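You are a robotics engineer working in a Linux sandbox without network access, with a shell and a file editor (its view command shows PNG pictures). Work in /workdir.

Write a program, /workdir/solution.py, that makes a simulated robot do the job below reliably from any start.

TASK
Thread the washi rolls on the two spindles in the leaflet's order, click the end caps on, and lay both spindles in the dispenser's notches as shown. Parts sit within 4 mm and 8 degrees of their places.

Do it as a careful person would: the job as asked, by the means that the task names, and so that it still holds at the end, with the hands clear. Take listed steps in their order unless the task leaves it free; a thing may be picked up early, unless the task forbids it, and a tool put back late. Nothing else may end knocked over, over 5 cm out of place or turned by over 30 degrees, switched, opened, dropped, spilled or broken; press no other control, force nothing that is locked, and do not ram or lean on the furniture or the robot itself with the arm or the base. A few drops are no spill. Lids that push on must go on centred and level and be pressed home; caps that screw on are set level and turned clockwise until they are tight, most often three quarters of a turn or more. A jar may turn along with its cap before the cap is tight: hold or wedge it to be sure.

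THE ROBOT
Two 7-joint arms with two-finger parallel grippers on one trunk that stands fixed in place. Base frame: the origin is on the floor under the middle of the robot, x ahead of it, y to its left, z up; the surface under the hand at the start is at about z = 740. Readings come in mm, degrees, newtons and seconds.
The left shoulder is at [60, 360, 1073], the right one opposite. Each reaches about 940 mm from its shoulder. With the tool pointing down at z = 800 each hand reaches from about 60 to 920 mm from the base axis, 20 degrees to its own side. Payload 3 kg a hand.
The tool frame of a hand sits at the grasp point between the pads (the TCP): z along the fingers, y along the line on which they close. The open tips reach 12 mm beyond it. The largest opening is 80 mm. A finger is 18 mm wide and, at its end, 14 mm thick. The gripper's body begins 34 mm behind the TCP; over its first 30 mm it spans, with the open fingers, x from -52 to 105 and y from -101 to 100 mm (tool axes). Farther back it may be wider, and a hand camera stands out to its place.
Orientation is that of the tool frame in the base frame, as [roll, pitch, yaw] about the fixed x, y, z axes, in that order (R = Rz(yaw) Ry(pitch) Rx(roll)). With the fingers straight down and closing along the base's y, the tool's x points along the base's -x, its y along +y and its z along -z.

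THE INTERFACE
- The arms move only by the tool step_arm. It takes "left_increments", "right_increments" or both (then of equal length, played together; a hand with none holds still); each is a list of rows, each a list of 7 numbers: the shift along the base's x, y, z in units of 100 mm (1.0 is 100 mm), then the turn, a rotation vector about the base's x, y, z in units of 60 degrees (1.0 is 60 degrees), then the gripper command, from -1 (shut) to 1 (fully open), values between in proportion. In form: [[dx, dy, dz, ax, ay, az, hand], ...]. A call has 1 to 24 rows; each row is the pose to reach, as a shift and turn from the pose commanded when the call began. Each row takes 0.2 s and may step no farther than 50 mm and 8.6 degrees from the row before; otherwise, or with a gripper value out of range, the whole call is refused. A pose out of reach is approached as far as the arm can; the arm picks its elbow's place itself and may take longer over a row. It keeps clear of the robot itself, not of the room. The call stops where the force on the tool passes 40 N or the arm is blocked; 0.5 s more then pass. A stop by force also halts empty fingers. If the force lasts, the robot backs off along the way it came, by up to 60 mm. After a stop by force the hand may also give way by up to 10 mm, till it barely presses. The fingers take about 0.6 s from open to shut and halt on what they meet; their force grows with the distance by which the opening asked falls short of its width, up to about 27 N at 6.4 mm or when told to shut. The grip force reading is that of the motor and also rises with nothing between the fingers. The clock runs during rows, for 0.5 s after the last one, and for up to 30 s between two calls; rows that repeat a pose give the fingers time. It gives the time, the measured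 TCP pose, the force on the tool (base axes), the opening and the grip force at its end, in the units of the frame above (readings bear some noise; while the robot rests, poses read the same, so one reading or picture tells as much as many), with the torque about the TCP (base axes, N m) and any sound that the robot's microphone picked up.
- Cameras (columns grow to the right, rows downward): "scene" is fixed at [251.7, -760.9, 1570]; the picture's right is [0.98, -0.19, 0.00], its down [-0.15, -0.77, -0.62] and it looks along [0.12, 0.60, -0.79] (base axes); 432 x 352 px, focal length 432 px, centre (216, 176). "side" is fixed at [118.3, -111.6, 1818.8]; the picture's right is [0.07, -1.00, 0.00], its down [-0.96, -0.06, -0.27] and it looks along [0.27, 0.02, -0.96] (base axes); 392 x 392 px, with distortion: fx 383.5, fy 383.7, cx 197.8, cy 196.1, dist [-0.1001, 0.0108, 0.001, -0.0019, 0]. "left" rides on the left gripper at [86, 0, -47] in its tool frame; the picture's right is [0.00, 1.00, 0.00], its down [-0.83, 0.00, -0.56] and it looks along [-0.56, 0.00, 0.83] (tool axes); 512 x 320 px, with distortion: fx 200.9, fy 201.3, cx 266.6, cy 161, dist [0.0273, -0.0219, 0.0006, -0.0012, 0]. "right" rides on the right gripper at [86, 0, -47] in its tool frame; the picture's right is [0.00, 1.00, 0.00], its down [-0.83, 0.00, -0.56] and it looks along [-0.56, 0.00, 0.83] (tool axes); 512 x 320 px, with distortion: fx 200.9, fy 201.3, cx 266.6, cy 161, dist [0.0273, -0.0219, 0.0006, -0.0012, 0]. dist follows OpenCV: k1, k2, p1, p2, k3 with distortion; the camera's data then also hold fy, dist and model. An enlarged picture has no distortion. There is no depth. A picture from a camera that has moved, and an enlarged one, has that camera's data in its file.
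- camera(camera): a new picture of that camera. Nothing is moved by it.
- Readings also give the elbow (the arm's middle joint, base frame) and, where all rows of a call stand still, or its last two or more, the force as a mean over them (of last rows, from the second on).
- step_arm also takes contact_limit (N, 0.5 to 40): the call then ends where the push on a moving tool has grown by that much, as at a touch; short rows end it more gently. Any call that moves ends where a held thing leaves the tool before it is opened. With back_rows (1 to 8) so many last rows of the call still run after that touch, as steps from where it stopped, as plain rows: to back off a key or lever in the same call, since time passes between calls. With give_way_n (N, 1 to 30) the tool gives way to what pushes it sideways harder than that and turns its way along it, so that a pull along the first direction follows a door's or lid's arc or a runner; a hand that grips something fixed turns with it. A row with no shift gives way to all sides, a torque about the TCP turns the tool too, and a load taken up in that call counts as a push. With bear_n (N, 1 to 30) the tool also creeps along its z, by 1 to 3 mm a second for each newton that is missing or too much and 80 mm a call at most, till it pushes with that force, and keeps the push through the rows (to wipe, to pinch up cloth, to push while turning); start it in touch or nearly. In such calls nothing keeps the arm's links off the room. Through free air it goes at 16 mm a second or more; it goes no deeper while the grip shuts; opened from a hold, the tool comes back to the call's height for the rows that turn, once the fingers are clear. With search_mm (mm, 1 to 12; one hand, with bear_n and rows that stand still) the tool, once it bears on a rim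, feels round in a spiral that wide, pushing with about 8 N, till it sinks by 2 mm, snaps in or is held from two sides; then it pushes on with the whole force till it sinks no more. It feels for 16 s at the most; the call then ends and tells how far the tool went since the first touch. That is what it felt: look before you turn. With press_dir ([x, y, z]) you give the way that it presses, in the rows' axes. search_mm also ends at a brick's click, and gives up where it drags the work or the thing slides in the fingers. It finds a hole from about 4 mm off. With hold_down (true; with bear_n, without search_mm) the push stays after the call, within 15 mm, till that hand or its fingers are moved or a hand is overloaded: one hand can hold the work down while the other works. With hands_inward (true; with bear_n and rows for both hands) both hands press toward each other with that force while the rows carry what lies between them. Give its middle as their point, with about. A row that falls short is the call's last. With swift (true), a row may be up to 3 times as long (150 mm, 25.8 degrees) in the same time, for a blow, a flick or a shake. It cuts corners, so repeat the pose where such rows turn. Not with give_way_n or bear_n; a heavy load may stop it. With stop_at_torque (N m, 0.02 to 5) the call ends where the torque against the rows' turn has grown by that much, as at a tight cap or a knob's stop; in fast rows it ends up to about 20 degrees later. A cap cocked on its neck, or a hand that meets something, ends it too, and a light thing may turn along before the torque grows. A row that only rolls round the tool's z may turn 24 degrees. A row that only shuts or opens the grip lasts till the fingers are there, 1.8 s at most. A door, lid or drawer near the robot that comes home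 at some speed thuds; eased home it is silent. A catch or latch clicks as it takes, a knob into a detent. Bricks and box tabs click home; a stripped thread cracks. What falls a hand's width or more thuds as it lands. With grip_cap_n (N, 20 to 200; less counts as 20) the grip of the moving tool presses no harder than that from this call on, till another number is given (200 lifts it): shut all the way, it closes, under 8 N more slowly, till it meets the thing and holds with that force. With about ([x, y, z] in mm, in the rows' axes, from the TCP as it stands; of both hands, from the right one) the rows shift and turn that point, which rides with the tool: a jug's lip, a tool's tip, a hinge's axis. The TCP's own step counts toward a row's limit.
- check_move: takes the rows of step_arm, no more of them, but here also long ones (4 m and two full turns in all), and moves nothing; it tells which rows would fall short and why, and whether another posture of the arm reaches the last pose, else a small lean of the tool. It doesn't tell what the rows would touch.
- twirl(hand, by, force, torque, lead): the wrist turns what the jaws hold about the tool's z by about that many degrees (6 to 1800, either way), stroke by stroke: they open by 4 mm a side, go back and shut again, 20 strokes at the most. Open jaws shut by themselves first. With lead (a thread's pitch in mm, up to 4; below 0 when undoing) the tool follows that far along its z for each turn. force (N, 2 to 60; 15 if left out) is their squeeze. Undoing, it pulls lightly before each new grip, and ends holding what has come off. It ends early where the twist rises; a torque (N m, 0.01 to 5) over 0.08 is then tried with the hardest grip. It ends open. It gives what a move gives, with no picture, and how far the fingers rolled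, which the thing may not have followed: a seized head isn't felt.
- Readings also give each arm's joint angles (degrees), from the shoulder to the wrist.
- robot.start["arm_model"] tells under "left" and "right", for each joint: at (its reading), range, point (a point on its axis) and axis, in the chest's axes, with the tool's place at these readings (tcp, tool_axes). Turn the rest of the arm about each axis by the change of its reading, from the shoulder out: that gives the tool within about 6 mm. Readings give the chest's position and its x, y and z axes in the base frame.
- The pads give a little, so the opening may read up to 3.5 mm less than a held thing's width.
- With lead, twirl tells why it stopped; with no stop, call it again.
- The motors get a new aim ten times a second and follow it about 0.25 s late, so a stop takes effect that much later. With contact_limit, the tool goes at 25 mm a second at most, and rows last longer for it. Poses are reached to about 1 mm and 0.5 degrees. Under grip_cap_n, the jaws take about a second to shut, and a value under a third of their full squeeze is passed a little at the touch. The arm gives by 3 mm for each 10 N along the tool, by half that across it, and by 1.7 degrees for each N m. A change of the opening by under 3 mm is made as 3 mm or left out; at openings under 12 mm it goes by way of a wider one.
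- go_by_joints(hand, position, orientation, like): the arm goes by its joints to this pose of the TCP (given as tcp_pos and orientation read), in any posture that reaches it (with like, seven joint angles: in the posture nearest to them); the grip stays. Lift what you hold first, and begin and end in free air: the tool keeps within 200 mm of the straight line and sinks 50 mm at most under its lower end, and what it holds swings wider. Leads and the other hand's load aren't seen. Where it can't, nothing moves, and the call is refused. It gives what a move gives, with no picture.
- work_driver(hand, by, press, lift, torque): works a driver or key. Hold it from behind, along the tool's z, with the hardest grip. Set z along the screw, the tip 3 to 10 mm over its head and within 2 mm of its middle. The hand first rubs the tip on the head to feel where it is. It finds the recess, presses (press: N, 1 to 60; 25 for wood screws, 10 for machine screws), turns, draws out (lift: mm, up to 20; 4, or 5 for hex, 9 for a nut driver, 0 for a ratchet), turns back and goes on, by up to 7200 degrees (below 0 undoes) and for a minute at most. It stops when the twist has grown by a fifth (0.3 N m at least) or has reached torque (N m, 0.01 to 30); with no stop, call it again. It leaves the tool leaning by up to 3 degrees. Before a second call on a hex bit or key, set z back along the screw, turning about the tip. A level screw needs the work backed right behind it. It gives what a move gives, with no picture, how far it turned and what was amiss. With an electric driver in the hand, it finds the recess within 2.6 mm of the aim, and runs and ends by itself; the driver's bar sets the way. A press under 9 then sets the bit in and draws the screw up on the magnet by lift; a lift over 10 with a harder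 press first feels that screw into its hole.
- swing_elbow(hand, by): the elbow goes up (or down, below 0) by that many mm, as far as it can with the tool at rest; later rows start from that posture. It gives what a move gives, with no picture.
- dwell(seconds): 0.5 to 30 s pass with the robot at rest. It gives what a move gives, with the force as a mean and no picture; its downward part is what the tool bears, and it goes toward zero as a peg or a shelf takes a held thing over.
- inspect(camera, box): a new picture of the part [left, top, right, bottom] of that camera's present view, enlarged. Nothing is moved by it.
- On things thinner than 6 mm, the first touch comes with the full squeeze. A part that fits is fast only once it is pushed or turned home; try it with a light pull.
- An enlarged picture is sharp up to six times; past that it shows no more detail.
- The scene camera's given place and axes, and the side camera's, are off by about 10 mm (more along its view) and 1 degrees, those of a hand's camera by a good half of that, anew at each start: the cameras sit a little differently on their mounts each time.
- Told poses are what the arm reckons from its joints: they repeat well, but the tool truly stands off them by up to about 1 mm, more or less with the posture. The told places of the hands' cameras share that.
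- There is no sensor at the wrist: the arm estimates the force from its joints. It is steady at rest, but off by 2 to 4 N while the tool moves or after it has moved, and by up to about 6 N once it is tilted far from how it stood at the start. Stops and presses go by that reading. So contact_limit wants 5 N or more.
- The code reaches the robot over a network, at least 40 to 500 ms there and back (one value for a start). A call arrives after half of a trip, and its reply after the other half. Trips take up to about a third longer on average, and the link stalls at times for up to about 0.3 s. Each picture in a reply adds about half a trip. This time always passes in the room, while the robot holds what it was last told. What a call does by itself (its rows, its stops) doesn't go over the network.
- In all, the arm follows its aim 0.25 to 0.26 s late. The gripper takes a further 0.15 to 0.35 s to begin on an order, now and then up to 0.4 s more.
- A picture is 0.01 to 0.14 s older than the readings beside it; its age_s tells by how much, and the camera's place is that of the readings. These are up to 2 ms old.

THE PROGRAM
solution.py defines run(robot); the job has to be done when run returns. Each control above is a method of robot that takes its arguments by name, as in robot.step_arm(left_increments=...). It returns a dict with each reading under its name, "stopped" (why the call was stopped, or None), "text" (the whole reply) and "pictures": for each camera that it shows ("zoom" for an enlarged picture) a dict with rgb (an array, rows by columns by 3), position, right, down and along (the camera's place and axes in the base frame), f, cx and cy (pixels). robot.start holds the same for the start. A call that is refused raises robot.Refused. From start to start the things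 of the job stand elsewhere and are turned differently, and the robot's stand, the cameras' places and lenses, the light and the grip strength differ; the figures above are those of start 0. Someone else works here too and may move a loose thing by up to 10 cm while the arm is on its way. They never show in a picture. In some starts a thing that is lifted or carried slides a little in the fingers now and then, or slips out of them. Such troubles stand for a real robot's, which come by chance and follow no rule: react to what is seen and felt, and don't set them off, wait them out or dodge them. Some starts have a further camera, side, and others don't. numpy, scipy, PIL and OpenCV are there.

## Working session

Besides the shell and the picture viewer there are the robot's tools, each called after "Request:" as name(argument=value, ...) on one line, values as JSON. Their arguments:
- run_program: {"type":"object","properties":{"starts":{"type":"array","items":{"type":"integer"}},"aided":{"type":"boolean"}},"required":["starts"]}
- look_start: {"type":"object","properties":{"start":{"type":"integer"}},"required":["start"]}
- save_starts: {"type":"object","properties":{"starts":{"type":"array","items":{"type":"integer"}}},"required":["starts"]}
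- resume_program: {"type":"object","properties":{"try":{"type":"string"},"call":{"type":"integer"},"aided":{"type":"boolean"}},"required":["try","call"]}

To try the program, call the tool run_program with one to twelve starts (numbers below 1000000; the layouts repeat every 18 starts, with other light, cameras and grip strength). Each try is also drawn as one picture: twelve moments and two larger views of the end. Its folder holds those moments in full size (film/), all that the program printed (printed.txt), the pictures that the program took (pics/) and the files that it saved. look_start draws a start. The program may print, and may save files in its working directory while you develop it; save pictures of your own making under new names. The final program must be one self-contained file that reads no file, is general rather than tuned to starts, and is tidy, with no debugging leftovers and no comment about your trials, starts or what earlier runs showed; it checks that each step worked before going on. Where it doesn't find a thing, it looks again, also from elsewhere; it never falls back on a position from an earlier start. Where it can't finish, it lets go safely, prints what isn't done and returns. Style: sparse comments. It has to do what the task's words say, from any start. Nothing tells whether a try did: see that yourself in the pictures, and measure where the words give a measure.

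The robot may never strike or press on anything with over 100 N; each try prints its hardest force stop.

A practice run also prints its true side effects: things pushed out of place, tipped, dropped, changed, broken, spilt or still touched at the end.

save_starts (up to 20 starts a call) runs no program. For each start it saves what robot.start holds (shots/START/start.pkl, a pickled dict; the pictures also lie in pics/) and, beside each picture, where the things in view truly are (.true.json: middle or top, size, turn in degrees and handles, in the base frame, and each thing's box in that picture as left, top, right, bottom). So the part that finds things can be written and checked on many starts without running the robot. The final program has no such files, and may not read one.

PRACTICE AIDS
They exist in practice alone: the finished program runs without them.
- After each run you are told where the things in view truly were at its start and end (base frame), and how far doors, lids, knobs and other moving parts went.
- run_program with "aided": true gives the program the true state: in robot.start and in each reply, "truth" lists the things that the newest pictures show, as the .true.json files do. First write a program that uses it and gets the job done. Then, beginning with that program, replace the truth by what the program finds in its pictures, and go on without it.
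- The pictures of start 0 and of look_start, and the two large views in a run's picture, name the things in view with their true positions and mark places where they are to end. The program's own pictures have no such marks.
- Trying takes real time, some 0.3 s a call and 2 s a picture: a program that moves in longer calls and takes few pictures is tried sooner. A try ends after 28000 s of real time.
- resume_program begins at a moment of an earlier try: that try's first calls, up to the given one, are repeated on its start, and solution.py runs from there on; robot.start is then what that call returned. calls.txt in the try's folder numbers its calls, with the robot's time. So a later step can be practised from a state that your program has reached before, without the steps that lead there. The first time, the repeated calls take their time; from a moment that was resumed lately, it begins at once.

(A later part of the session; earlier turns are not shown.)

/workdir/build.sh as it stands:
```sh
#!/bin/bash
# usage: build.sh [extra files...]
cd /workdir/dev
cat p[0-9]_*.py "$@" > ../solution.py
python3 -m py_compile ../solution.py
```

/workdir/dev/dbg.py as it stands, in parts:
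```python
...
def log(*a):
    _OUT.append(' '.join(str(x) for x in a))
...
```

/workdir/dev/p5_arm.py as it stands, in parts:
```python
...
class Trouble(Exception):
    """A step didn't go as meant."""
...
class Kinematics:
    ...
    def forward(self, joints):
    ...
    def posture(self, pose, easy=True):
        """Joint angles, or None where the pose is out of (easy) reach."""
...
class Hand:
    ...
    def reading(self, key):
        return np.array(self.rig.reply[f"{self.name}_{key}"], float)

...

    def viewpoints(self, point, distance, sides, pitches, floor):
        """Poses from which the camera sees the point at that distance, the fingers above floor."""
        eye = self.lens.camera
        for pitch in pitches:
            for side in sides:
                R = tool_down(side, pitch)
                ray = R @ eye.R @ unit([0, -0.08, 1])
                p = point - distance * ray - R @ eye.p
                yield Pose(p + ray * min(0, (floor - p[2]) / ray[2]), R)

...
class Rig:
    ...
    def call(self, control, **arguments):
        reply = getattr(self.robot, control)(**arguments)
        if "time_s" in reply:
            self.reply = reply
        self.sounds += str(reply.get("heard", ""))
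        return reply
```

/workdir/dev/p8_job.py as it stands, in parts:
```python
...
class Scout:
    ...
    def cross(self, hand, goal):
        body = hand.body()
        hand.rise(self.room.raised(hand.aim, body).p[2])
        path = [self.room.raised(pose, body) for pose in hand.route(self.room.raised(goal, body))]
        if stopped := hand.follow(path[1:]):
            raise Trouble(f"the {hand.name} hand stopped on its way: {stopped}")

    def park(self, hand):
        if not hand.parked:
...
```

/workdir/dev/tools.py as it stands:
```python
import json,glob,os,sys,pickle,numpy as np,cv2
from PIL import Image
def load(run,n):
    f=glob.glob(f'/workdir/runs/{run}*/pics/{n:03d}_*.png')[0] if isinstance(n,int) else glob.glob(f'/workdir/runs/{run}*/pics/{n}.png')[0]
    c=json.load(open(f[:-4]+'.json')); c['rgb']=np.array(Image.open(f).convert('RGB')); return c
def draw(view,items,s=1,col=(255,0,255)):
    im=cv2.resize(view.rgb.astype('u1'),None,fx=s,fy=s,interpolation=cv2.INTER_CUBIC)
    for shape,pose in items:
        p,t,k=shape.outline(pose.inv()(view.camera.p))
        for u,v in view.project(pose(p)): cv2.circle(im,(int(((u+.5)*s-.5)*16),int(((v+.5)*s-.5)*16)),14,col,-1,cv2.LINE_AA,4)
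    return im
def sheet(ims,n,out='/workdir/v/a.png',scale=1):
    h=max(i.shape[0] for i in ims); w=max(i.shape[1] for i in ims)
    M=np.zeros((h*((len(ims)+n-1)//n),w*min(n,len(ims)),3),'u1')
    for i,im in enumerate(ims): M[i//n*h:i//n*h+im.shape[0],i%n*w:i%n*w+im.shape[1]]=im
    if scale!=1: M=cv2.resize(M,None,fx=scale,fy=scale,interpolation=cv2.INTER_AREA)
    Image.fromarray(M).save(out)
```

```bash
cd /workdir/dev; cat dbg.py env.py t_plan.py; ls ../runs ../shots
```

```text
import pickle, traceback, sys, time as _time, builtins
np.set_printoptions(precision=1, suppress=True, linewidth=200)
LOG = []
TAG = ['']
_OUT = []
def log(*a):
    _OUT.append(' '.join(str(x) for x in a))
def print(*a):
    log('!!', *a); builtins.print(*[str(x)[:150] for x in a])
_call = Rig.call
def _logged(self, control, **a):
    r = _call(self, control, **a)
    self.n = getattr(self, 'n', 0) + 1
    if 'time_s' in r:
        h = a.get('hand') or ('left' if 'left_increments' in a else 'right')
        extra = {k: v for k, v in r.items() if not k.startswith(('left', 'right', 'chest', 'stop')) and k not in ('text', 'pictures', 'time_s', 'truth')}
        seen = self.__dict__.setdefault('seen', {})
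        extra = {k: v for k, v in extra.items() if k == 'heard' or seen.get(k) != v}; seen.update(extra)
        if [k for k in extra if k != 'heard'] or extra.get('heard', 'snap') != 'snap': builtins.print('#', self.n, str(extra)[:120])
        log(f"   #{self.n} {h[0]} t{r['time_s']:.0f} {r[h+'_tcp_pos']} {[round(v) for v in r[h+'_orientation']]} Fz{r[h+'_force'][2]} w{r[h+'_grip_width']} J{[int(j) for j in r[h+'_joint angles']]}", (r['stopped'] or '').replace('the force on the tool changed by as much as was asked','TOUCH').split('; the commanded')[0][:200], extra or '')
    elif control in ('camera', 'inspect'):
        h = next((x for x in self.hands if x.name == a['camera']), None)
        if h:
            LOG.append(dict(tag=TAG[0], hand=h.name, n=self.n, pose=(h.pose.p, h.pose.R), aim=(h.aim.p, h.aim.R), width=h.width, mount=(h.mount[0].p, h.mount[0].R), zoom=control == 'inspect', truth=r.get('truth'), fits=[]))
        else:
            LOG.append(dict(tag='fixed', n=self.n, fits=[]))
    return r
Rig.call = _logged
def _name(shape):
    for k in ('ROLL', 'CAP', 'SOCKET', 'SPINDLE', 'DISPENSER', 'MAT'):
        if globals()[k] is shape: return k
    return next((f'L{n}' for n in range(7) if loaded(n) is shape), '?')
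_fit = fit
def fit(views, shape, pose, *a, **k):
    q, s = _fit(views, shape, pose, *a, **k)
    if LOG: LOG[-1]['fits'].append((_name(shape), q.p, q.R, s, pose.p, pose.R))
    if TAG[0] != 'review' or s < .4:
        log(f"      fit {TAG[0]} pic{len(LOG)-1} {_name(shape)} {q.p} ax{q.axis*57.3} d{q.p-pose.p} s={s:.2f}")
    return q, s
def _trace(cls, name, show=lambda a, r: '', tag=False, pre=True):
    f = getattr(cls, name)
    def g(self, *a, **k):
        old = TAG[0]; t = _time.process_time()
        if tag: TAG[0] = name
        if pre: log('>', name, *[x.name for x in a if hasattr(x, 'name')])
        try:
            r = f(self, *a, **k)
        finally:
            TAG[0] = old
        if s := show(a, r): log('  <', name, s, f'cpu{_time.process_time()-t:.1f}')
        return r
    setattr(cls, name, g)
for _n in ('thread', 'cap', 'lay', 'stand', 'take', 'set_down', 'shift', 'release', 'clear_sockets'): _trace(Job, _n)
for _n in ('review', 'identify', 'find_wood', 'measure', 'measure_load'): _trace(Scout, _n, tag=True, pre=False)
_trace(Job, 'confirm', tag=True, pre=False)
_trace(Scout, 'calibrate', lambda a, r: f'{r.p} {Pose().offset(a[0].mount[0])}', tag=True)
_trace(Planner, 'move', lambda a, r: f'{a[0].name} cost {r[0]:.1f}' + (f' {r[1].name} side {azimuth(r[2].R[:,0]):.0f} pitch {np.degrees(np.arcsin(r[2].R[2,0])):.0f}' if len(r) > 1 else ''), pre=False)
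_tm = tape_misfits
def tape_misfits(view, pose, others=()):
    m = _tm(view, pose, others); o = sorted(m, key=m.get)
    tape, core = (face_colour(view, pose, r, 15, others) for r in (19.3, 15.75))
    log(f'      tape {TAG[0]} {o[0]} {m[o[0]]:.2f} {o[1]} {m[o[1]]:.2f} tape{tape} core{core} at{pose.p}')
    return m
_lose = Part.lose
def _l(self):
    if TAG[0] == 'review': print('review lost', self.name, self.pose.p, f'pic{len(LOG)-1}')
    _lose(self)
Part.lose = _l
_run = run
def run(robot):
    t = _time.time(); c = _time.process_time()
    try:
        _run(robot)
    except Exception:
        log(traceback.format_exc()); builtins.print(traceback.format_exc()[-600:])
    pickle.dump(LOG, open('views.pkl', 'wb'))
    open('log.txt', 'w').write('\n'.join(_OUT) + '\n')
    builtins.print('wall', round(_time.time() - t), 'cpu', round(_time.process_time() - c), 'pics', len(LOG))
import sys; sys.path.insert(0,'/workdir/dev')
from tools import *
for _f in sorted(glob.glob('/workdir/dev/p[0-9]_*.py')): exec(compile(open(_f).read(),_f,'exec'))
np.set_printoptions(precision=2,suppress=True,linewidth=170)
def shot(i): return pickle.load(open(f'/workdir/shots/{i}/start.pkl','rb'))
def truth(i):
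    T={}
    for f in glob.glob(f'/workdir/shots/{i}/pics/*.true.json'):
        for t in json.load(open(f))['things']: T[(t['name'],tuple(t['centre']))]=t
    return list(T.values())
def rundir(run): return sorted(glob.glob(f'/workdir/runs/{run}*'))[0]
class Log:
    """pictures of a run as Views"""
    def __init__(s,run):
        s.dir=rundir(run); s.meta=pickle.load(open(s.dir+'/views.pkl','rb'))
        s.files=[f for f in sorted(glob.glob(s.dir+'/pics/*.png'),key=lambda f:int(os.path.basename(f).split('_')[0])) if not os.path.basename(f).startswith('000')]
    def pic(s,k):
        f=s.files[k] if isinstance(k,int) else f'{s.dir}/pics/000_{k}.png'
        c=json.load(open(f[:-4]+'.json')); c['rgb']=np.array(Image.open(f).convert('RGB')); return c
    def view(s,k,mount=None):
        m=s.meta[k]; g=gripper_boxes(m['width'])
        return View(s.pic(k),mount or [Pose(*m['mount'])],Pose(*m['pose'])(finger_corners(m['width'])))
    def tagged(s,tag,hand=None): return [k for k,m in enumerate(s.meta) if m['tag']==tag and (hand is None or m['hand']==hand)]

def shape_of(n): return loaded(int(n[1])) if n[0]=='L' and n[1].isdigit() else globals()[n]
def show(run,ks,n=3,s=1,last=1):
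    L=Log(run); ims=[]
    for k in ks:
        fits=L.meta[k]['fits']; fits=sorted(fits,key=lambda f:-f[3])[:last] if last else []
        im=draw(L.view(k),[(shape_of(f[0]),Pose(f[1],f[2])) for f in fits],s)
        cv2.putText(im,f"{k} {L.meta[k]['tag']} "+' '.join(f'{f[0]}:{f[3]:.2f}' for f in fits),(4,14),0,.5,(255,255,0),1); ims.append(im)
    sheet(ims,n)
exec(open('/workdir/dev/env.py').read())
import time
class R: pass
M=pickle.load(open('/workdir/dev/mounts.pkl','rb'))
for run,st in(('006_start0',0),('006_start4',4)):
    r=R(); r.start=shot(st); job=Job(r); room=job.room; L=Log(run)
    V=[L.view(k,[Pose(*M[run,L.meta[k]['hand']])]) for k in L.tagged('survey')]
    room.mat=fit(V,MAT,room.mat,(20,20,.1,.01,.01,2),(30,20,10,5,2))[0]
    for n in (3,4,8):
        for p in room.parts: p.pose=None
        t=time.time(); job.find_wood(V[:n]); print(n,[(p.name,p.pose.p,round(azimuth(p.pose.R[:,0]))) for p in room.parts if p.pose],time.time()-t)
    caps=iter(room.caps)
    for t in truth(st):
        if 'roll' in t['name']: room.rolls[t['name'].split()[0]].pose=room.rests(np.array(t['centre']))[-bool(t['tilt'])]
        if 'cap' in t['name']: next(caps).pose=Pose([*t['centre'][:2],749])
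    for s,y in zip(room.sockets,(114,-114)): s.pose=Pose(room.mat([-46,y,0]))
    def show(part,pose,target,base):
        t=time.time(); r=job.planner.move(part,pose,target,base); print(part.name,round(r[0],1),*( (r[1].name,round(azimuth(r[2].R[:,0])),round(np.degrees(np.arcsin(r[2].R[2,0])))) if len(r)>1 else ()),'%.1fs'%(time.time()-t),end='; ')
    sp=sorted(room.spindles,key=lambda s:-s.pose.p[1])
    for s,k in zip(sp,room.sockets): show(s,s.pose,k.pose,k); s.pose=k.pose
    for s,cols in zip(sp,ORDER):
        for c in cols: show(room.rolls[c],room.rolls[c].pose,s.pose*Pose(UP*77),s); job.add(s,room.rolls[c])
        c=min((c for c in room.caps if c in room.parts),key=lambda c:norm(c.pose.p-s.pose.p)); show(c,c.pose,s.pose*Pose(UP*94),s); job.add(s,c)
        print('press',job.planner.press(s)[0])
    for s,n in zip(sp,NOTCHES):
        tg=room.dispenser.pose*along(np.array(n)-[58,0,0],[1,0,0])
        show(s,s.pose,tg,room.dispenser); print()
        for spot in job.planner.spots(s,(s.pose.p+tg.p)/2)[:5]:
            print(room.mat.inv()(spot(UP*58))[:2],round(azimuth(spot.axis)),end=' '); show(s,s.pose,spot,None); show(s,spot,tg,room.dispenser); print()
        s.pose=tg
../runs:
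002_start0
003_start0
004_start0
005_start0
006_start0
006_start4
007_start0
008_start0

../shots:
0
1
10
11
12
13
14
15
16
17
2
3
4
5
6
7
8
9
```

```bash
cd /workdir/runs/008_start0; grep -n "^> lay" log.txt; n=$(grep -n "^> lay" log.txt | head -1 | cut -d: -f1); tail -n +$n log.txt | cut -c1-210 | head -210
```

```text
560:> lay spindle
621:> lay spindle
> lay spindle
  < move spindle cost inf cpu0.7
> shift spindle dispenser
  < move spindle cost 13.7 right side -9 pitch -45 cpu0.8
  < move spindle cost 1.6 left side 180 pitch 10 cpu0.1
  < move spindle cost 4.3 left side 41 pitch -44 cpu0.8
  < move spindle cost 7.6 left side -0 pitch -10 cpu0.1
  < move spindle cost 4.3 left side 41 pitch -44 cpu0.8
  < move spindle cost 8.2 left side -0 pitch -10 cpu0.1
  < move spindle cost 14.9 right side -8 pitch -53 cpu0.8
  < move spindle cost 5.0 right side -9 pitch -45 cpu0.8
  < move spindle cost 1.5 right side 180 pitch 10 cpu0.0
> take spindle
   #398 l t487 [406.7, -194.2, 894.5] [180, 0, 120] Fz-1.3 w15.6 J[36, 32, 24, 102, -17, 48, 8]  
   #399 l t491 [559.4, 336.9, 1059.9] [180, 0, -180] Fz-0.1 w15.6 J[0, -7, 2, 128, 0, 58, 2]  
   #400 r t496 [409.9, 37.7, 929.8] [-178, 45, -8] Fz0.5 w58.0 J[8, 28, 32, 109, 19, 77, -139]  
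      fit measure pic175 L6 [408.4  37.7 750.1] ax[-0.5 -1.  57.3] d[0.5 0.1 0.1] s=0.73
   #403 r t501 [409.8, 35.6, 858.7] [-178, 45, -8] Fz1.1 w58.0 J[9, 35, 30, 109, 17, 69, -140]  
      fit measure pic176 L6 [407.6  36.7 750.1] ax[-0.6 -0.6 57.3] d[-0.8 -1.  -0. ] s=0.64
   #405 r t502 [408.2, 35.7, 837.3] [-179, 45, -9] Fz1.7 w58.0 J[10, 37, 30, 109, 16, 68, -140]  
   #406 r t504 [408.2, 35.8, 837.5] [-179, 45, -9] Fz1.6 w43.2 J[10, 37, 30, 109, 16, 67, -140]  
   #407 r t505 [408.0, 35.5, 857.3] [-179, 45, -9] Fz-0.9 w43.2 J[9, 35, 30, 109, 16, 69, -140]  
> set_down right
   #408 r t507 [407.9, 35.3, 971.1] [-179, 45, -9] Fz0.5 w43.2 J[6, 24, 34, 108, 20, 81, -137]  
   #409 r t512 [484.1, -339.3, 909.2] [180, -43, -173] Fz-0.5 w43.2 J[-11, 19, 15, 118, -5, 85, 1]  
   #410 r t513 [480.2, -354.5, 905.8] [180, -45, -180] Fz0.2 w43.2 J[-12, 20, 14, 117, -3, 87, 3]  
      fit measure_load pic177 L6 [ 391.1 -353.4  902.5] ax[57.3 -0.4  1.9] d[-1.8  0.7 -1.8] s=0.73
   #412 r t519 [481.7, -354.5, 783.2] [-180, -47, -180] Fz0.9 w43.2 J[-12, 36, 13, 114, -7, 76, 6]  
   #413 r t521 [482.9, -353.9, 771.6] [-180, -47, -180] Fz2.2 w43.2 J[-12, 38, 13, 113, -7, 76, 6] stopped in row 5 (right hand): TOUCH 
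> release right
   #414 r t522 [482.9, -353.9, 771.6] [-180, -47, -180] Fz2.5 w54.3 J[-12, 38, 13, 113, -7, 76, 6]  
   #415 r t523 [482.3, -354.4, 791.6] [-180, -47, -180] Fz1.3 w54.3 J[-12, 35, 13, 114, -6, 77, 6]  
   #416 r t525 [482.5, -354.5, 898.1] [-180, -47, -180] Fz2.5 w54.3 J[-13, 22, 14, 115, -3, 88, 4]  
  < move spindle cost 1.5 right side 180 pitch 10 cpu0.0
> take spindle
   #417 r t526 [448.2, -353.3, 896.5] [-180, -10, -180] Fz1.1 w58.2 J[-14, -4, 15, 151, 1, 42, 0]  
      fit measure pic179 L6 [ 392.7 -351.4  771.6] ax[57.3 -0.8 -0.9] d[-0.9  1.6  0.2] s=0.75
   #420 r t531 [447.0, -351.9, 795.6] [-180, -11, 179] Fz3.0 w58.2 J[-13, 13, 13, 150, -6, 27, 6]  
      fit measure pic180 L6 [ 393.  -351.7  771.1] ax[57.3 -0.5 -0.3] d[ 0.3 -0.3 -0.5] s=0.66
   #422 r t533 [447.6, -351.9, 773.5] [-180, -10, 180] Fz2.7 w58.2 J[-12, 17, 11, 149, -9, 23, 8]  
   #423 r t535 [447.6, -352.0, 773.7] [-180, -10, 180] Fz2.8 w43.7 J[-12, 17, 11, 149, -9, 23, 8]  
   #424 r t536 [447.8, -352.1, 794.2] [-180, -10, 180] Fz0.2 w43.7 J[-13, 14, 12, 150, -7, 26, 6]  
   #425 r t537 [448.0, -352.3, 907.5] [-180, -10, 180] Fz0.7 w43.7 J[-13, -5, 14, 150, 2, 45, 0]  
   #426 r t540 [546.3, -98.5, 907.8] [-180, -10, -103] Fz0.2 w43.7 J[0, 19, 30, 120, -21, 51, -31]  
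      fit measure_load pic181 L6 [ 533.7 -150.   904.1] ax[13.9 55.6  1.3] d[-0.1  1.6 -0.6] s=0.41
      fit measure_load pic181 L6 [ 532.7 -153.5  899.9] ax[13.4 55.7  0.3] d[-0.9 -0.9  1.1] s=0.22
      fit measure_load pic181 L6 [ 531.8 -157.7  907.4] ax[13.2 55.7 -2.1] d[-0.6 -0.4  1.7] s=0.23
      fit measure_load pic181 L6 [ 533.9 -149.7  909.1] ax[12.8 55.6 -4.7] d[-1.2 -3.9  5.4] s=0.79
      fit measure pic182 DISPENSER [512.1 -85.9 749.1] ax[-0.1  0.2 57.3] d[0.6 0.4 0.9] s=0.83
   #429 r t544 [547.9, -98.9, 835.1] [-180, -5, -104] Fz1.3 w43.7 J[1, 27, 27, 122, -26, 39, -29]  
      fit measure_load pic183 L6 [ 535.2 -150.4  832. ] ax[13.  55.8 -0.1] d[-0.1 -0.4 -0.3] s=0.75
      fit measure pic184 DISPENSER [512.3 -85.6 749.8] ax[-0.1  0.1 57.3] d[0.1 0.2 0.7] s=0.79
   #432 r t546 [547.8, -99.0, 835.9] [-180, -5, -104] Fz0.4 w43.7 J[1, 27, 27, 122, -26, 39, -29]  
   #433 r t548 [547.6, -99.1, 797.7] [-180, -5, -104] Fz1.5 w43.7 J[3, 31, 24, 121, -29, 35, -26]  
      fit measure_load pic185 L6 [ 534.9 -151.   795.9] ax[13.5 55.7 -0.7] d[ 0.  -0.3  1.4] s=0.70
> release right
   #435 r t550 [547.6, -99.2, 797.4] [-180, -5, -104] Fz2.3 w53.6 J[3, 32, 24, 121, -29, 35, -26]  
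   #436 r t551 [547.8, -99.1, 816.9] [-180, -5, -104] Fz0.4 w53.6 J[2, 29, 25, 122, -27, 37, -27]  
   #437 r t552 [547.7, -99.1, 895.6] [-180, -5, -104] Fz1.7 w53.6 J[-1, 19, 30, 123, -19, 45, -33]  
      fit measure pic186 DISPENSER [512.3 -85.7 750.1] ax[-0.1  0.2 57.3] d[ 0.  -0.1  0.3] s=0.80
      fit confirm pic187 L6 [ 534.4 -150.9  795.8] ax[13.1 55.8 -0.1] d[-0.7 -0.5 -0.1] s=0.79
> lay spindle
  < move spindle cost inf cpu0.7
> shift spindle dispenser
  < move spindle cost 9.9 left side 0 pitch -45 cpu0.8
  < move spindle cost 5.7 left side 180 pitch -10 cpu0.1
  < move spindle cost 5.4 right side -50 pitch -45 cpu0.8
  < move spindle cost 1.4 right side 180 pitch 10 cpu0.0
> take spindle
   #440 r t558 [408.5, -196.7, 930.6] [-179, 45, -50] Fz-0.6 w57.5 J[-33, 0, 42, 143, 40, 69, -147]  
      fit measure pic189 L6 [ 408.1 -194.1  750.1] ax[-0.1 -0.4 57.3] d[0.9 0.3 0.2] s=0.77
   #443 r t562 [409.5, -196.0, 858.7] [-180, 45, -50] Fz1.9 w57.5 J[-35, 14, 44, 144, 35, 55, -147]  
      fit measure pic190 L6 [ 408.2 -194.3  749.9] ax[-0.5  0.1 57.3] d[ 0.1 -0.3 -0.2] s=0.79
   #445 r t564 [409.0, -196.0, 836.7] [-180, 45, -50] Fz2.0 w57.5 J[-33, 18, 43, 144, 33, 51, -147]  
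   #446 r t565 [409.0, -196.0, 836.7] [-180, 45, -50] Fz1.9 w43.0 J[-33, 18, 43, 144, 33, 51, -147]  
   #447 r t566 [409.0, -196.1, 856.2] [-180, 45, -50] Fz0.1 w43.0 J[-34, 14, 44, 144, 35, 54, -147]  
> set_down right
   #448 r t568 [409.0, -195.9, 970.4] [-180, 45, -50] Fz-0.1 w43.0 J[-36, -7, 44, 142, 42, 76, -146]  
   #449 r t574 [475.6, -335.8, 914.0] [180, -38, -167] Fz0.8 w43.0 J[-104, -46, 103, 122, 29, 89, -37]  
   #450 r t575 [479.4, -353.5, 906.7] [180, -45, 180] Fz-0.1 w43.0 J[-115, -50, 108, 115, 32, 98, -30]  
      fit measure_load pic191 L6 [ 390.9 -353.4  902.7] ax[57.3 -0.1  1.2] d[-1.7 -0.3 -1.9] s=0.65
   #452 r t580 [482.2, -353.6, 785.3] [180, -46, -180] Fz0.8 w43.0 J[-123, -60, 120, 112, 41, 91, -31]  
   #453 r t582 [481.9, -353.2, 771.7] [180, -46, -180] Fz4.3 w43.0 J[-124, -62, 122, 111, 42, 90, -31]  
> release right
   #454 r t583 [482.0, -353.1, 770.4] [179, -46, -180] Fz1.3 w54.1 J[-125, -62, 122, 111, 42, 90, -31]  
   #455 r t584 [481.5, -353.0, 790.5] [179, -46, -180] Fz-0.1 w54.1 J[-123, -60, 120, 112, 40, 91, -31]  
   #456 r t586 [480.8, -353.4, 898.5] [179, -46, -180] Fz1.4 w54.1 J[-117, -51, 109, 114, 32, 99, -30]  
  < move spindle cost 1.4 right side -180 pitch 10 cpu0.0
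> take spindle
   #457 r t588 [448.6, -352.8, 896.5] [180, -10, 180] Fz1.7 w58.2 J[-82, -44, 87, 147, 52, 61, -37]  
      fit measure pic193 L6 [ 392.6 -352.9  770.5] ax[57.3  0.3 -0.9] d[-0.7  0.4  1.3] s=0.23
      fit measure pic193 L6 [ 399.9 -352.6  767.4] ax[57.3 -0.8  1.5] d[-0.4  0.8 -1.8] s=0.16
      fit measure pic193 L6 [ 392.8 -347.9  770.3] ax[57.3 -1.1 -0. ] d[-0.6 -1.5  1.1] s=0.67
   #460 r t593 [447.7, -349.5, 794.8] [180, -10, 179] Fz1.9 w58.2 J[-99, -46, 111, 145, 65, 51, -42]  
      fit measure pic194 L6 [ 393.6 -348.   770.3] ax[57.3 -0.9  0.1] d[ 0.8 -0.1  0. ] s=0.65
   #462 r t594 [448.7, -348.6, 772.9] [180, -10, 179] Fz2.1 w58.2 J[-102, -48, 115, 143, 68, 50, -43]  
   #463 r t596 [448.7, -348.6, 773.0] [180, -10, 179] Fz2.0 w43.2 J[-102, -48, 115, 143, 69, 50, -43]  
   #464 r t597 [448.4, -348.4, 792.6] [180, -10, 179] Fz-0.2 w43.2 J[-99, -46, 111, 145, 65, 51, -42]  
   #465 r t599 [448.0, -348.5, 907.8] [180, -10, 179] Fz-0.3 w43.2 J[-80, -43, 84, 147, 50, 63, -34]  
   #466 r t602 [469.6, -78.1, 907.3] [-180, -10, -103] Fz1.0 w43.2 J[-68, -38, 103, 129, 38, 56, -67]  
      fit measure_load pic195 L6 [ 456.5 -131.4  905.4] ax[12.8 55.8 -0.1] d[-0.8  0.5  0.4] s=0.69
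      fit measure pic196 DISPENSER [512.1 -86.4 749.6] ax[ 0.1  0.2 57.3] d[-0.2 -0.7 -0.5] s=0.83
   #469 r t605 [470.1, -79.7, 858.9] [180, -10, -103] Fz-0.1 w43.2 J[-74, -41, 111, 129, 42, 51, -69]  
      fit measure_load pic197 L6 [ 457.1 -132.8  856.5] ax[12.9 55.8 -0.2] d[ 0.3  0.2 -0.4] s=0.71
      fit measure pic198 DISPENSER [512.4 -86.1 749.5] ax[ 0.   0.2 57.3] d[ 0.2  0.3 -0.1] s=0.82
   #472 r t606 [470.0, -79.7, 858.5] [180, -10, -103] Fz-0.5 w43.2 J[-74, -41, 111, 129, 42, 51, -69]  
   #473 r t609 [471.1, -80.5, 821.0] [180, -10, -103] Fz1.3 w43.2 J[-79, -44, 117, 128, 47, 47, -71]  
      fit measure_load pic199 L6 [ 458.  -133.3  819.8] ax[13.6 55.7 -1.2] d[-0.1  0.2  1.2] s=0.69
> release right
   #475 r t610 [470.9, -80.3, 820.5] [180, -10, -103] Fz0.4 w54.3 J[-79, -44, 118, 128, 47, 47, -71]  
   #476 r t611 [470.7, -80.1, 839.6] [180, -10, -103] Fz0.6 w54.3 J[-77, -42, 114, 129, 44, 49, -70]  
   #477 r t613 [470.5, -79.7, 896.7] [-180, -10, -103] Fz2.3 w54.3 J[-69, -39, 104, 129, 39, 54, -68]  
      fit measure pic200 DISPENSER [512.6 -86.6 749.2] ax[ 0.1  0.3 57.3] d[ 0.2 -0.5 -0.3] s=0.82
      fit confirm pic201 L6 [ 458.  -133.4  819.1] ax[13.  55.8 -0.2] d[ 0.4 -0.4 -0.1] s=0.76
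   #480 r t614 [470.7, -80.0, 896.4] [-180, -10, -103] Fz2.3 w64.4 J[-69, -39, 105, 129, 39, 54, -68]  
   #481 r t618 [560.2, -544.0, 1059.8] [180, 0, 180] Fz2.2 w64.4 J[-113, -36, 82, 119, 38, 70, -47]  
   #482 r t621 [560.6, -544.1, 1060.0] [180, 0, 180] Fz1.1 w64.4 J[-24, -1, 4, 122, 0, 59, -20]  
```

```bash
cd /workdir/dev; python3 - <<'E'
import re
s=open('p5_arm.py').read()
s=s.replace('''    def viewpoints(self''','''    def lift_elbow(self):
        joints = self.arm.posture(self.pose, easy=False)
        if joints is not None and (sag := self.arm.forward(joints)[1][3, 2] - self.reading("elbow")[2]) > 15:
            with contextlib.suppress(self.rig.robot.Refused):
                self.rig.call("swing_elbow", hand=self.name, by=float(sag + 10))
            self.aim, self.trust = self.pose, 1

    def viewpoints(self''')
open('p5_arm.py','w').write(s)
s=open('p8_job.py').read()
s=s.replace('''            raise Trouble(f"the {hand.name} hand stopped on its way: {stopped}")
''','''            raise Trouble(f"the {hand.name} hand stopped on its way: {stopped}")
        hand.lift_elbow()
''')
open('p8_job.py','w').write(s)
s=open('dbg.py').read()
s=s.replace('''log(f"   #{self.n} {h[0]} t''','''log(f"   #{self.n}{'' if control == 'step_arm' else control[0]} {h[0]} t''')
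open('dbg.py','w').write(s)
E
cd ..; ./build.sh dbg.py
```

```text
(no output)
```

Request:
run_program(starts=[1,2,3,4])

```text
start 1: the program ran to its end; ended at 762 s after 556 calls; force stops 0; side effects: none; picture: runs/009_start1/film.png
truly, at the start (base frame, mm): washi tape dispenser middle [623.0, -44.0, 790.0], turned -91.0 degrees; wooden spindle middle [673.0, 267.0, 807.0], turned 108.0 degrees; red washi roll middle [472.0, 234.0, 756.0], turned -81.0 degrees; orange washi roll middle [454.0, -329.0, 756.0], turned 127.0 degrees; yellow washi roll middle [471.0, 125.0, 756.0], turned 72.0 degrees; green washi roll middle [743.0, -7.0, 756.0], turned 72.0 degrees; teal washi roll middle [574.0, 113.0, 756.0], turned 127.0 degrees; wooden spindle middle [579.0, -365.0, 807.0], turned -103.0 degrees; blue washi roll middle [487.0, -118.0, 756.0], turned -6.0 degrees; purple washi roll middle [455.0, 33.0, 756.0], turned 79.0 degrees; pink washi roll middle [710.0, -408.0, 756.0], turned 151.0 degrees; brown washi roll middle [745.0, -334.0, 756.0], turned -89.0 degrees; black washi roll middle [664.0, -184.0, 756.0], turned -104.0 degrees; white end cap middle [572.0, 328.0, 754.0], turned 44.0 degrees; white end cap middle [498.0, -422.0, 754.0], turned -34.0 degrees; washi dispenser project board middle [606.0, -44.0, 750.0], turned -91.0 degrees
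truly, at the end (base frame, mm): washi tape dispenser middle [623.0, -44.0, 790.0], turned -91.0 degrees; wooden spindle middle [586.0, -43.0, 795.0], turned 179.0 degrees; red washi roll middle [587.0, -9.0, 794.0], turned -1.0 degrees; orange washi roll middle [587.0, -25.0, 794.0], turned 179.0 degrees; yellow washi roll middle [586.0, -40.0, 794.0], turned 179.0 degrees; green washi roll middle [586.0, -56.0, 794.0], turned 179.0 degrees; teal washi roll middle [586.0, -71.0, 794.0], turned 179.0 degrees; wooden spindle middle [666.0, -45.0, 819.0], turned -1.0 degrees; blue washi roll middle [667.0, -11.0, 818.0], turned 179.0 degrees; purple washi roll middle [666.0, -26.0, 818.0], turned 179.0 degrees; pink washi roll middle [666.0, -42.0, 818.0], turned -1.0 degrees; brown washi roll middle [666.0, -57.0, 818.0], turned -1.0 degrees; black washi roll middle [666.0, -73.0, 818.0], turned -1.0 degrees; white end cap middle [586.0, -84.0, 795.0], turned -1.0 degrees; white end cap middle [665.0, -86.0, 819.0], turned 179.0 degrees; yellow stamped t-shirt middle [689.0, -733.0, 770.0], its own corners (two of the hem, then the upper outer ends) [[654.0, -722.0, 742.0], [664.0, -664.0, 742.0], [645.0, -701.0, 763.0], [724.0, -733.0, 741.0]], the middle of its top edge [722.0, -670.0, 742.0], 21% lying open
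the spindle left the fingers
the yellow roll isn't where it was
# 267 {'heard': 'thud'}
the left hand stopped while rising: stopped in row 5 (left hand): the held thing left the tool; the commanded pose is now the measured one
the teal roll left the fingers
wall 964 cpu 47 pics 231

start 2: the program ran to its end; ended at 785 s after 492 calls; force stops 0; side effects: none; picture: runs/009_start2/film.png
truly, at the start (base frame, mm): washi tape dispenser middle [583.0, 124.0, 790.0], turned 106.0 degrees; wooden spindle middle [646.0, 341.0, 807.0], turned -103.0 degrees; red washi roll middle [381.0, 226.0, 756.0], turned 89.0 degrees; orange washi roll middle [378.0, 85.0, 756.0], turned -140.0 degrees; yellow washi roll middle [619.0, 255.0, 756.0], turned -156.0 degrees; green washi roll middle [544.0, 246.0, 756.0], turned 63.0 degrees; teal washi roll middle [351.0, 355.0, 755.0], turned -97.0 degrees; wooden spindle middle [416.0, -189.0, 807.0], turned -145.0 degrees; blue washi roll middle [455.0, -300.0, 756.0], turned -65.0 degrees; purple washi roll middle [607.0, 409.0, 756.0], turned -120.0 degrees; pink washi roll middle [347.0, -169.0, 756.0], turned -100.0 degrees; brown washi roll middle [585.0, -312.0, 756.0], turned -70.0 degrees; black washi roll middle [396.0, 160.0, 756.0], turned -114.0 degrees; white end cap middle [608.0, 500.0, 754.0], turned -15.0 degrees; white end cap middle [578.0, -177.0, 754.0], turned -168.0 degrees; washi dispenser project board middle [502.0, 96.0, 750.0], turned -92.0 degrees
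truly, at the end (base frame, mm): washi tape dispenser middle [583.0, 124.0, 790.0], turned 106.0 degrees; wooden spindle middle [619.0, 135.0, 795.0], turned -164.0 degrees; red washi roll middle [628.0, 103.0, 794.0], turned 16.0 degrees; orange washi roll middle [624.0, 117.0, 794.0], turned -164.0 degrees; yellow washi roll middle [620.0, 132.0, 794.0], turned -164.0 degrees; green washi roll middle [615.0, 146.0, 794.0], turned 16.0 degrees; teal washi roll middle [611.0, 161.0, 794.0], turned -164.0 degrees; wooden spindle middle [542.0, 112.0, 819.0], turned -164.0 degrees; blue washi roll middle [551.0, 80.0, 818.0], turned 17.0 degrees; purple washi roll middle [546.0, 95.0, 818.0], turned -164.0 degrees; pink washi roll middle [543.0, 110.0, 818.0], turned -164.0 degrees; brown washi roll middle [538.0, 124.0, 818.0], turned 16.0 degrees; black washi roll middle [534.0, 138.0, 818.0], turned -164.0 degrees; white end cap middle [607.0, 174.0, 795.0], turned 16.0 degrees; white end cap middle [530.0, 151.0, 819.0], turned -164.0 degrees; yellow stamped t-shirt middle [589.0, -633.0, 770.0], its own corners (two of the hem, then the upper outer ends) [[554.0, -622.0, 742.0], [564.0, -564.0, 742.0], [545.0, -601.0, 763.0], [624.0, -633.0, 741.0]], the middle of its top edge [622.0, -570.0, 742.0], 21% lying open
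wall 922 cpu 51 pics 204

start 3: the program ran to its end; ended at 326 s after 248 calls; force stops 1, the hardest at 41 N; side effects: none; picture: runs/009_start3/film.png
truly, at the start (base frame, mm): washi tape dispenser middle [683.0, -52.0, 790.0], turned 26.0 degrees; wooden spindle middle [456.0, 134.0, 807.0], turned 55.0 degrees; red washi roll middle [523.0, 309.0, 756.0], turned 118.0 degrees; orange washi roll middle [763.0, -351.0, 756.0], turned 54.0 degrees; yellow washi roll middle [468.0, 10.0, 756.0], turned -5.0 degrees; green washi roll middle [616.0, 144.0, 756.0], turned -134.0 degrees; teal washi roll middle [540.0, 136.0, 756.0], turned -144.0 degrees; wooden spindle middle [489.0, -162.0, 807.0], turned -33.0 degrees; blue washi roll middle [676.0, -461.0, 756.0], turned -169.0 degrees; purple washi roll middle [550.0, 11.0, 756.0], turned 49.0 degrees; pink washi roll middle [721.0, -262.0, 756.0], turned 1.0 degrees; brown washi roll middle [483.0, -87.0, 756.0], turned -177.0 degrees; black washi roll middle [497.0, -240.0, 756.0], turned 41.0 degrees; white end cap middle [709.0, 115.0, 754.0], turned 106.0 degrees; white end cap middle [631.0, -238.0, 754.0], turned -104.0 degrees; washi dispenser project board middle [595.0, -62.0, 750.0], turned -88.0 degrees
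truly, at the end (base frame, mm): washi tape dispenser middle [683.0, -52.0, 790.0], turned 26.0 degrees; wooden spindle middle [546.0, 51.0, 807.0], turned 55.0 degrees; red washi roll middle [546.0, 51.0, 773.0], turned 99.0 degrees; orange washi roll middle [763.0, -351.0, 756.0], turned 54.0 degrees; yellow washi roll middle [468.0, 10.0, 756.0], turned -5.0 degrees; green washi roll middle [616.0, 144.0, 756.0], turned -134.0 degrees; teal washi roll middle [540.0, 136.0, 756.0], turned -144.0 degrees; wooden spindle middle [554.0, -178.0, 807.0], turned -34.0 degrees; blue washi roll middle [676.0, -461.0, 756.0], turned -169.0 degrees; purple washi roll middle [585.0, -337.0, 756.0], turned -61.0 degrees; pink washi roll middle [721.0, -262.0, 756.0], turned 1.0 degrees; brown washi roll middle [483.0, -87.0, 756.0], turned -177.0 degrees; black washi roll middle [497.0, -240.0, 756.0], turned 41.0 degrees; white end cap middle [709.0, 115.0, 754.0], turned 106.0 degrees; white end cap middle [631.0, -238.0, 754.0], turned -104.0 degrees; yellow stamped t-shirt middle [690.0, -783.0, 770.0], its own corners (two of the hem, then the upper outer ends) [[655.0, -772.0, 742.0], [664.0, -714.0, 742.0], [646.0, -751.0, 763.0], [724.0, -783.0, 741.0]], the middle of its top edge [723.0, -720.0, 742.0], 21% lying open
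the fingers missed the spindle
the right hand met something on its way down: stopped in row 3 (right hand): the force on the tool changed by as much as was asked; the commanded pose
the right hand met something on its way down: stopped in row 3 (right hand): the force on the tool changed by as much as was asked; the commanded pose
the right hand met something on its way down: stopped in row 3 (right hand): the force on the tool changed by as much as was asked; the commanded pose
the right hand met something on its way down: stopped in row 3 (right hand): the force on the tool changed by as much as was asked; the commanded pose
the right hand met something on its way down: stopped in row 3 (right hand): the force on the tool changed by as much as was asked; the commanded pose
the right hand met something on its way down: stopped in row 3 (right hand): the force on the tool changed by as much as was asked; the commanded pose
Stopped: the right hand met something on its way down: stopped in row 3 (right hand): the force on the tool changed by as much as was asked; the comma
wall 389 cpu 31 pics 117

start 4: the program ran to its end; ended at 322 s after 194 calls; force stops 0; side effects: none; picture: runs/009_start4/film.png
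truly, at the start (base frame, mm): washi tape dispenser middle [777.0, -67.0, 790.0], turned -180.0 degrees; wooden spindle middle [662.0, 163.0, 807.0], turned 116.0 degrees; red washi roll middle [801.0, 64.0, 756.0], turned 83.0 degrees; orange washi roll middle [546.0, -158.0, 755.0], turned 132.0 degrees; yellow washi roll middle [824.0, 199.0, 756.0], turned 118.0 degrees; green washi roll middle [847.0, 266.0, 756.0], turned 93.0 degrees; teal washi roll middle [780.0, 343.0, 756.0], turned -69.0 degrees; wooden spindle middle [836.0, -183.0, 807.0], turned -176.0 degrees; blue washi roll middle [631.0, -196.0, 756.0], turned 65.0 degrees; purple washi roll middle [566.0, 222.0, 756.0], turned 11.0 degrees; pink washi roll middle [703.0, -382.0, 756.0], turned -56.0 degrees; brown washi roll middle [709.0, -240.0, 756.0], turned 94.0 degrees; black washi roll middle [586.0, -410.0, 756.0], turned -132.0 degrees; white end cap middle [665.0, 349.0, 754.0], turned -28.0 degrees; white end cap middle [857.0, -296.0, 754.0], turned 7.0 degrees; washi dispenser project board middle [705.0, -50.0, 750.0], turned -89.0 degrees
truly, at the end (base frame, mm): washi tape dispenser middle [777.0, -67.0, 790.0], turned -180.0 degrees; wooden spindle middle [657.0, 64.0, 807.0], turned 106.0 degrees; red washi roll middle [801.0, 64.0, 756.0], turned 83.0 degrees; orange washi roll middle [546.0, -158.0, 755.0], turned 132.0 degrees; yellow washi roll middle [824.0, 199.0, 756.0], turned 118.0 degrees; green washi roll middle [847.0, 266.0, 756.0], turned 93.0 degrees; teal washi roll middle [780.0, 343.0, 756.0], turned -69.0 degrees; wooden spindle middle [663.0, -166.0, 807.0], turned 154.0 degrees; blue washi roll middle [614.0, -52.0, 756.0], turned 75.0 degrees;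 purple washi roll middle [566.0, 222.0, 756.0], turned 11.0 degrees; pink washi roll middle [703.0, -382.0, 756.0], turned -56.0 degrees; brown washi roll middle [709.0, -240.0, 756.0], turned 94.0 degrees; black washi roll middle [586.0, -410.0, 756.0], turned -132.0 degrees; white end cap middle [665.0, 349.0, 754.0], turned -28.0 degrees; white end cap middle [857.0, -296.0, 754.0], turned 7.0 degrees; yellow stamped t-shirt middle [789.0, -733.0, 770.0], its own corners (two of the hem, then the upper outer ends) [[754.0, -722.0, 742.0], [764.0, -664.0, 742.0], [745.0, -701.0, 763.0], [824.0, -733.0, 741.0]], the middle of its top edge [822.0, -670.0, 742.0], 21% lying open
review lost pink roll [ 701.8 -379.   749. ] pic43
something has been moved
review lost orange roll [ 548.9 -155.5  748.3] pic44
review lost orange roll [ 545.4 -159.   749.4] pic47
something has been moved
review lost black roll [ 586.  -406.8  749.2] pic48
review lost pink roll [ 702.7 -380.7  749.8] pic51
something has been moved
review lost orange roll [ 549.6 -156.3  748.7] pic76
something has been moved
review lost orange roll [ 549.4 -156.2  748.8] pic79
something has been moved
review lost orange roll [ 549.4 -156.2  748.9] pic82
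something has been moved
review lost orange roll [ 549.4 -156.3  748.7] pic85
something has been moved
review lost orange roll [ 549.7 -156.3  748.9] pic88
something has been moved
review lost orange roll [ 549.5 -156.6  748.5] pic91
something has been moved
Stopped: something has been moved. Not done: threading the red roll; threading the orange roll; threading the yellow roll; threading the green roll; t
wall 334 cpu 39 pics 92
```

```bash
cd /workdir/runs/009_start3; grep -n "^>\|!!\|  <" log.txt | cut -c1-150 | head -70
```

```text
1:> calibrate right
34:  < calibrate [ 497.  -240.1  749.5] [ 2.5  0.   3.3 -0.4 -0.5  0.1] cpu2.0
35:> calibrate left
66:  < calibrate [540.1 136.9 747.8] [-1.6  1.9 -4.7  0.9 -0.4  0.3] cpu2.0
146:> clear_sockets
147:  < move yellow roll cost 0.9 left side 160 pitch 0 cpu0.1
148:  < move green roll cost 0.2 left side -180 pitch 0 cpu0.1
149:  < move teal roll cost 1.6 left side 140 pitch -0 cpu0.1
150:  < move purple roll cost inf cpu2.4
151:> shift purple roll
152:  < move purple roll cost 1.5 right side -70 pitch -0 cpu0.1
153:  < move purple roll cost 1.2 right side 180 pitch 0 cpu0.3
154:> take purple roll
164:> set_down right
170:> release right
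174:  < move brown roll cost 0.1 left side 130 pitch 0 cpu1.1
175:  < move black roll cost 5.9 left side -140 pitch -10 cpu3.1
176:  < move cap cost 0.2 right side -170 pitch 0 cpu0.0
177:> stand spindle
178:  < move spindle cost 0.1 left side 150 pitch 0 cpu0.0
179:> take spindle
187:!! the fingers missed the spindle
201:> stand spindle
202:  < move spindle cost 0.1 left side 150 pitch 0 cpu0.0
203:> take spindle
221:> release left
226:> stand spindle
227:  < move spindle cost 0.1 right side -160 pitch -0 cpu0.0
228:> take spindle
247:> release right
252:> thread spindle red roll
253:> stand spindle
254:  < move red roll cost 1.3 left side 170 pitch 10 cpu0.2
255:> take red roll
276:> release left
281:> thread spindle orange roll
282:> stand spindle
283:  < move orange roll cost 11.6 right side -180 pitch -6 cpu0.5
284:> take orange roll
293:!! the right hand met something on its way down: stopped in row 3 (right hand): the force on the tool changed by as much as was asked; the command
296:> thread spindle orange roll
297:> stand spindle
298:  < move orange roll cost 11.8 right side -180 pitch -6 cpu0.4
299:> take orange roll
307:!! the right hand met something on its way down: stopped in row 3 (right hand): the force on the tool changed by as much as was asked; the command
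310:> thread spindle orange roll
311:> stand spindle
312:  < move orange roll cost 12.0 right side -180 pitch -6 cpu0.5
313:> take orange roll
321:!! the right hand met something on its way down: stopped in row 3 (right hand): the force on the tool changed by as much as was asked; the command
324:> thread spindle orange roll
325:> stand spindle
326:  < move orange roll cost 11.8 right side -180 pitch -6 cpu0.5
327:> take orange roll
335:!! the right hand met something on its way down: stopped in row 3 (right hand): the force on the tool changed by as much as was asked; the command
338:> thread spindle orange roll
339:> stand spindle
340:  < move orange roll cost 11.8 right side -180 pitch -6 cpu0.5
341:> take orange roll
349:!! the right hand met something on its way down: stopped in row 3 (right hand): the force on the tool changed by as much as was asked; the command
352:> thread spindle orange roll
353:> stand spindle
354:  < move orange roll cost 11.9 right side -180 pitch -6 cpu0.5
355:> take orange roll
363:!! the right hand met something on its way down: stopped in row 3 (right hand): the force on the tool changed by as much as was asked; the command
364:!! Stopped: the right hand met something on its way down: stopped in row 3 (right hand): the force on the tool changed by as much as was asked; th
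```

```bash
cd /workdir/runs/009_start3; grep -B1 -A1 "[0-9]s [lr] t" log.txt | cut -c1-150 | head -40; grep -c "[0-9]s [lr] t" ../009*/log.txt
```

```text
../009_start1/log.txt:1
../009_start2/log.txt:2
../009_start3/log.txt:0
../009_start4/log.txt:0
```

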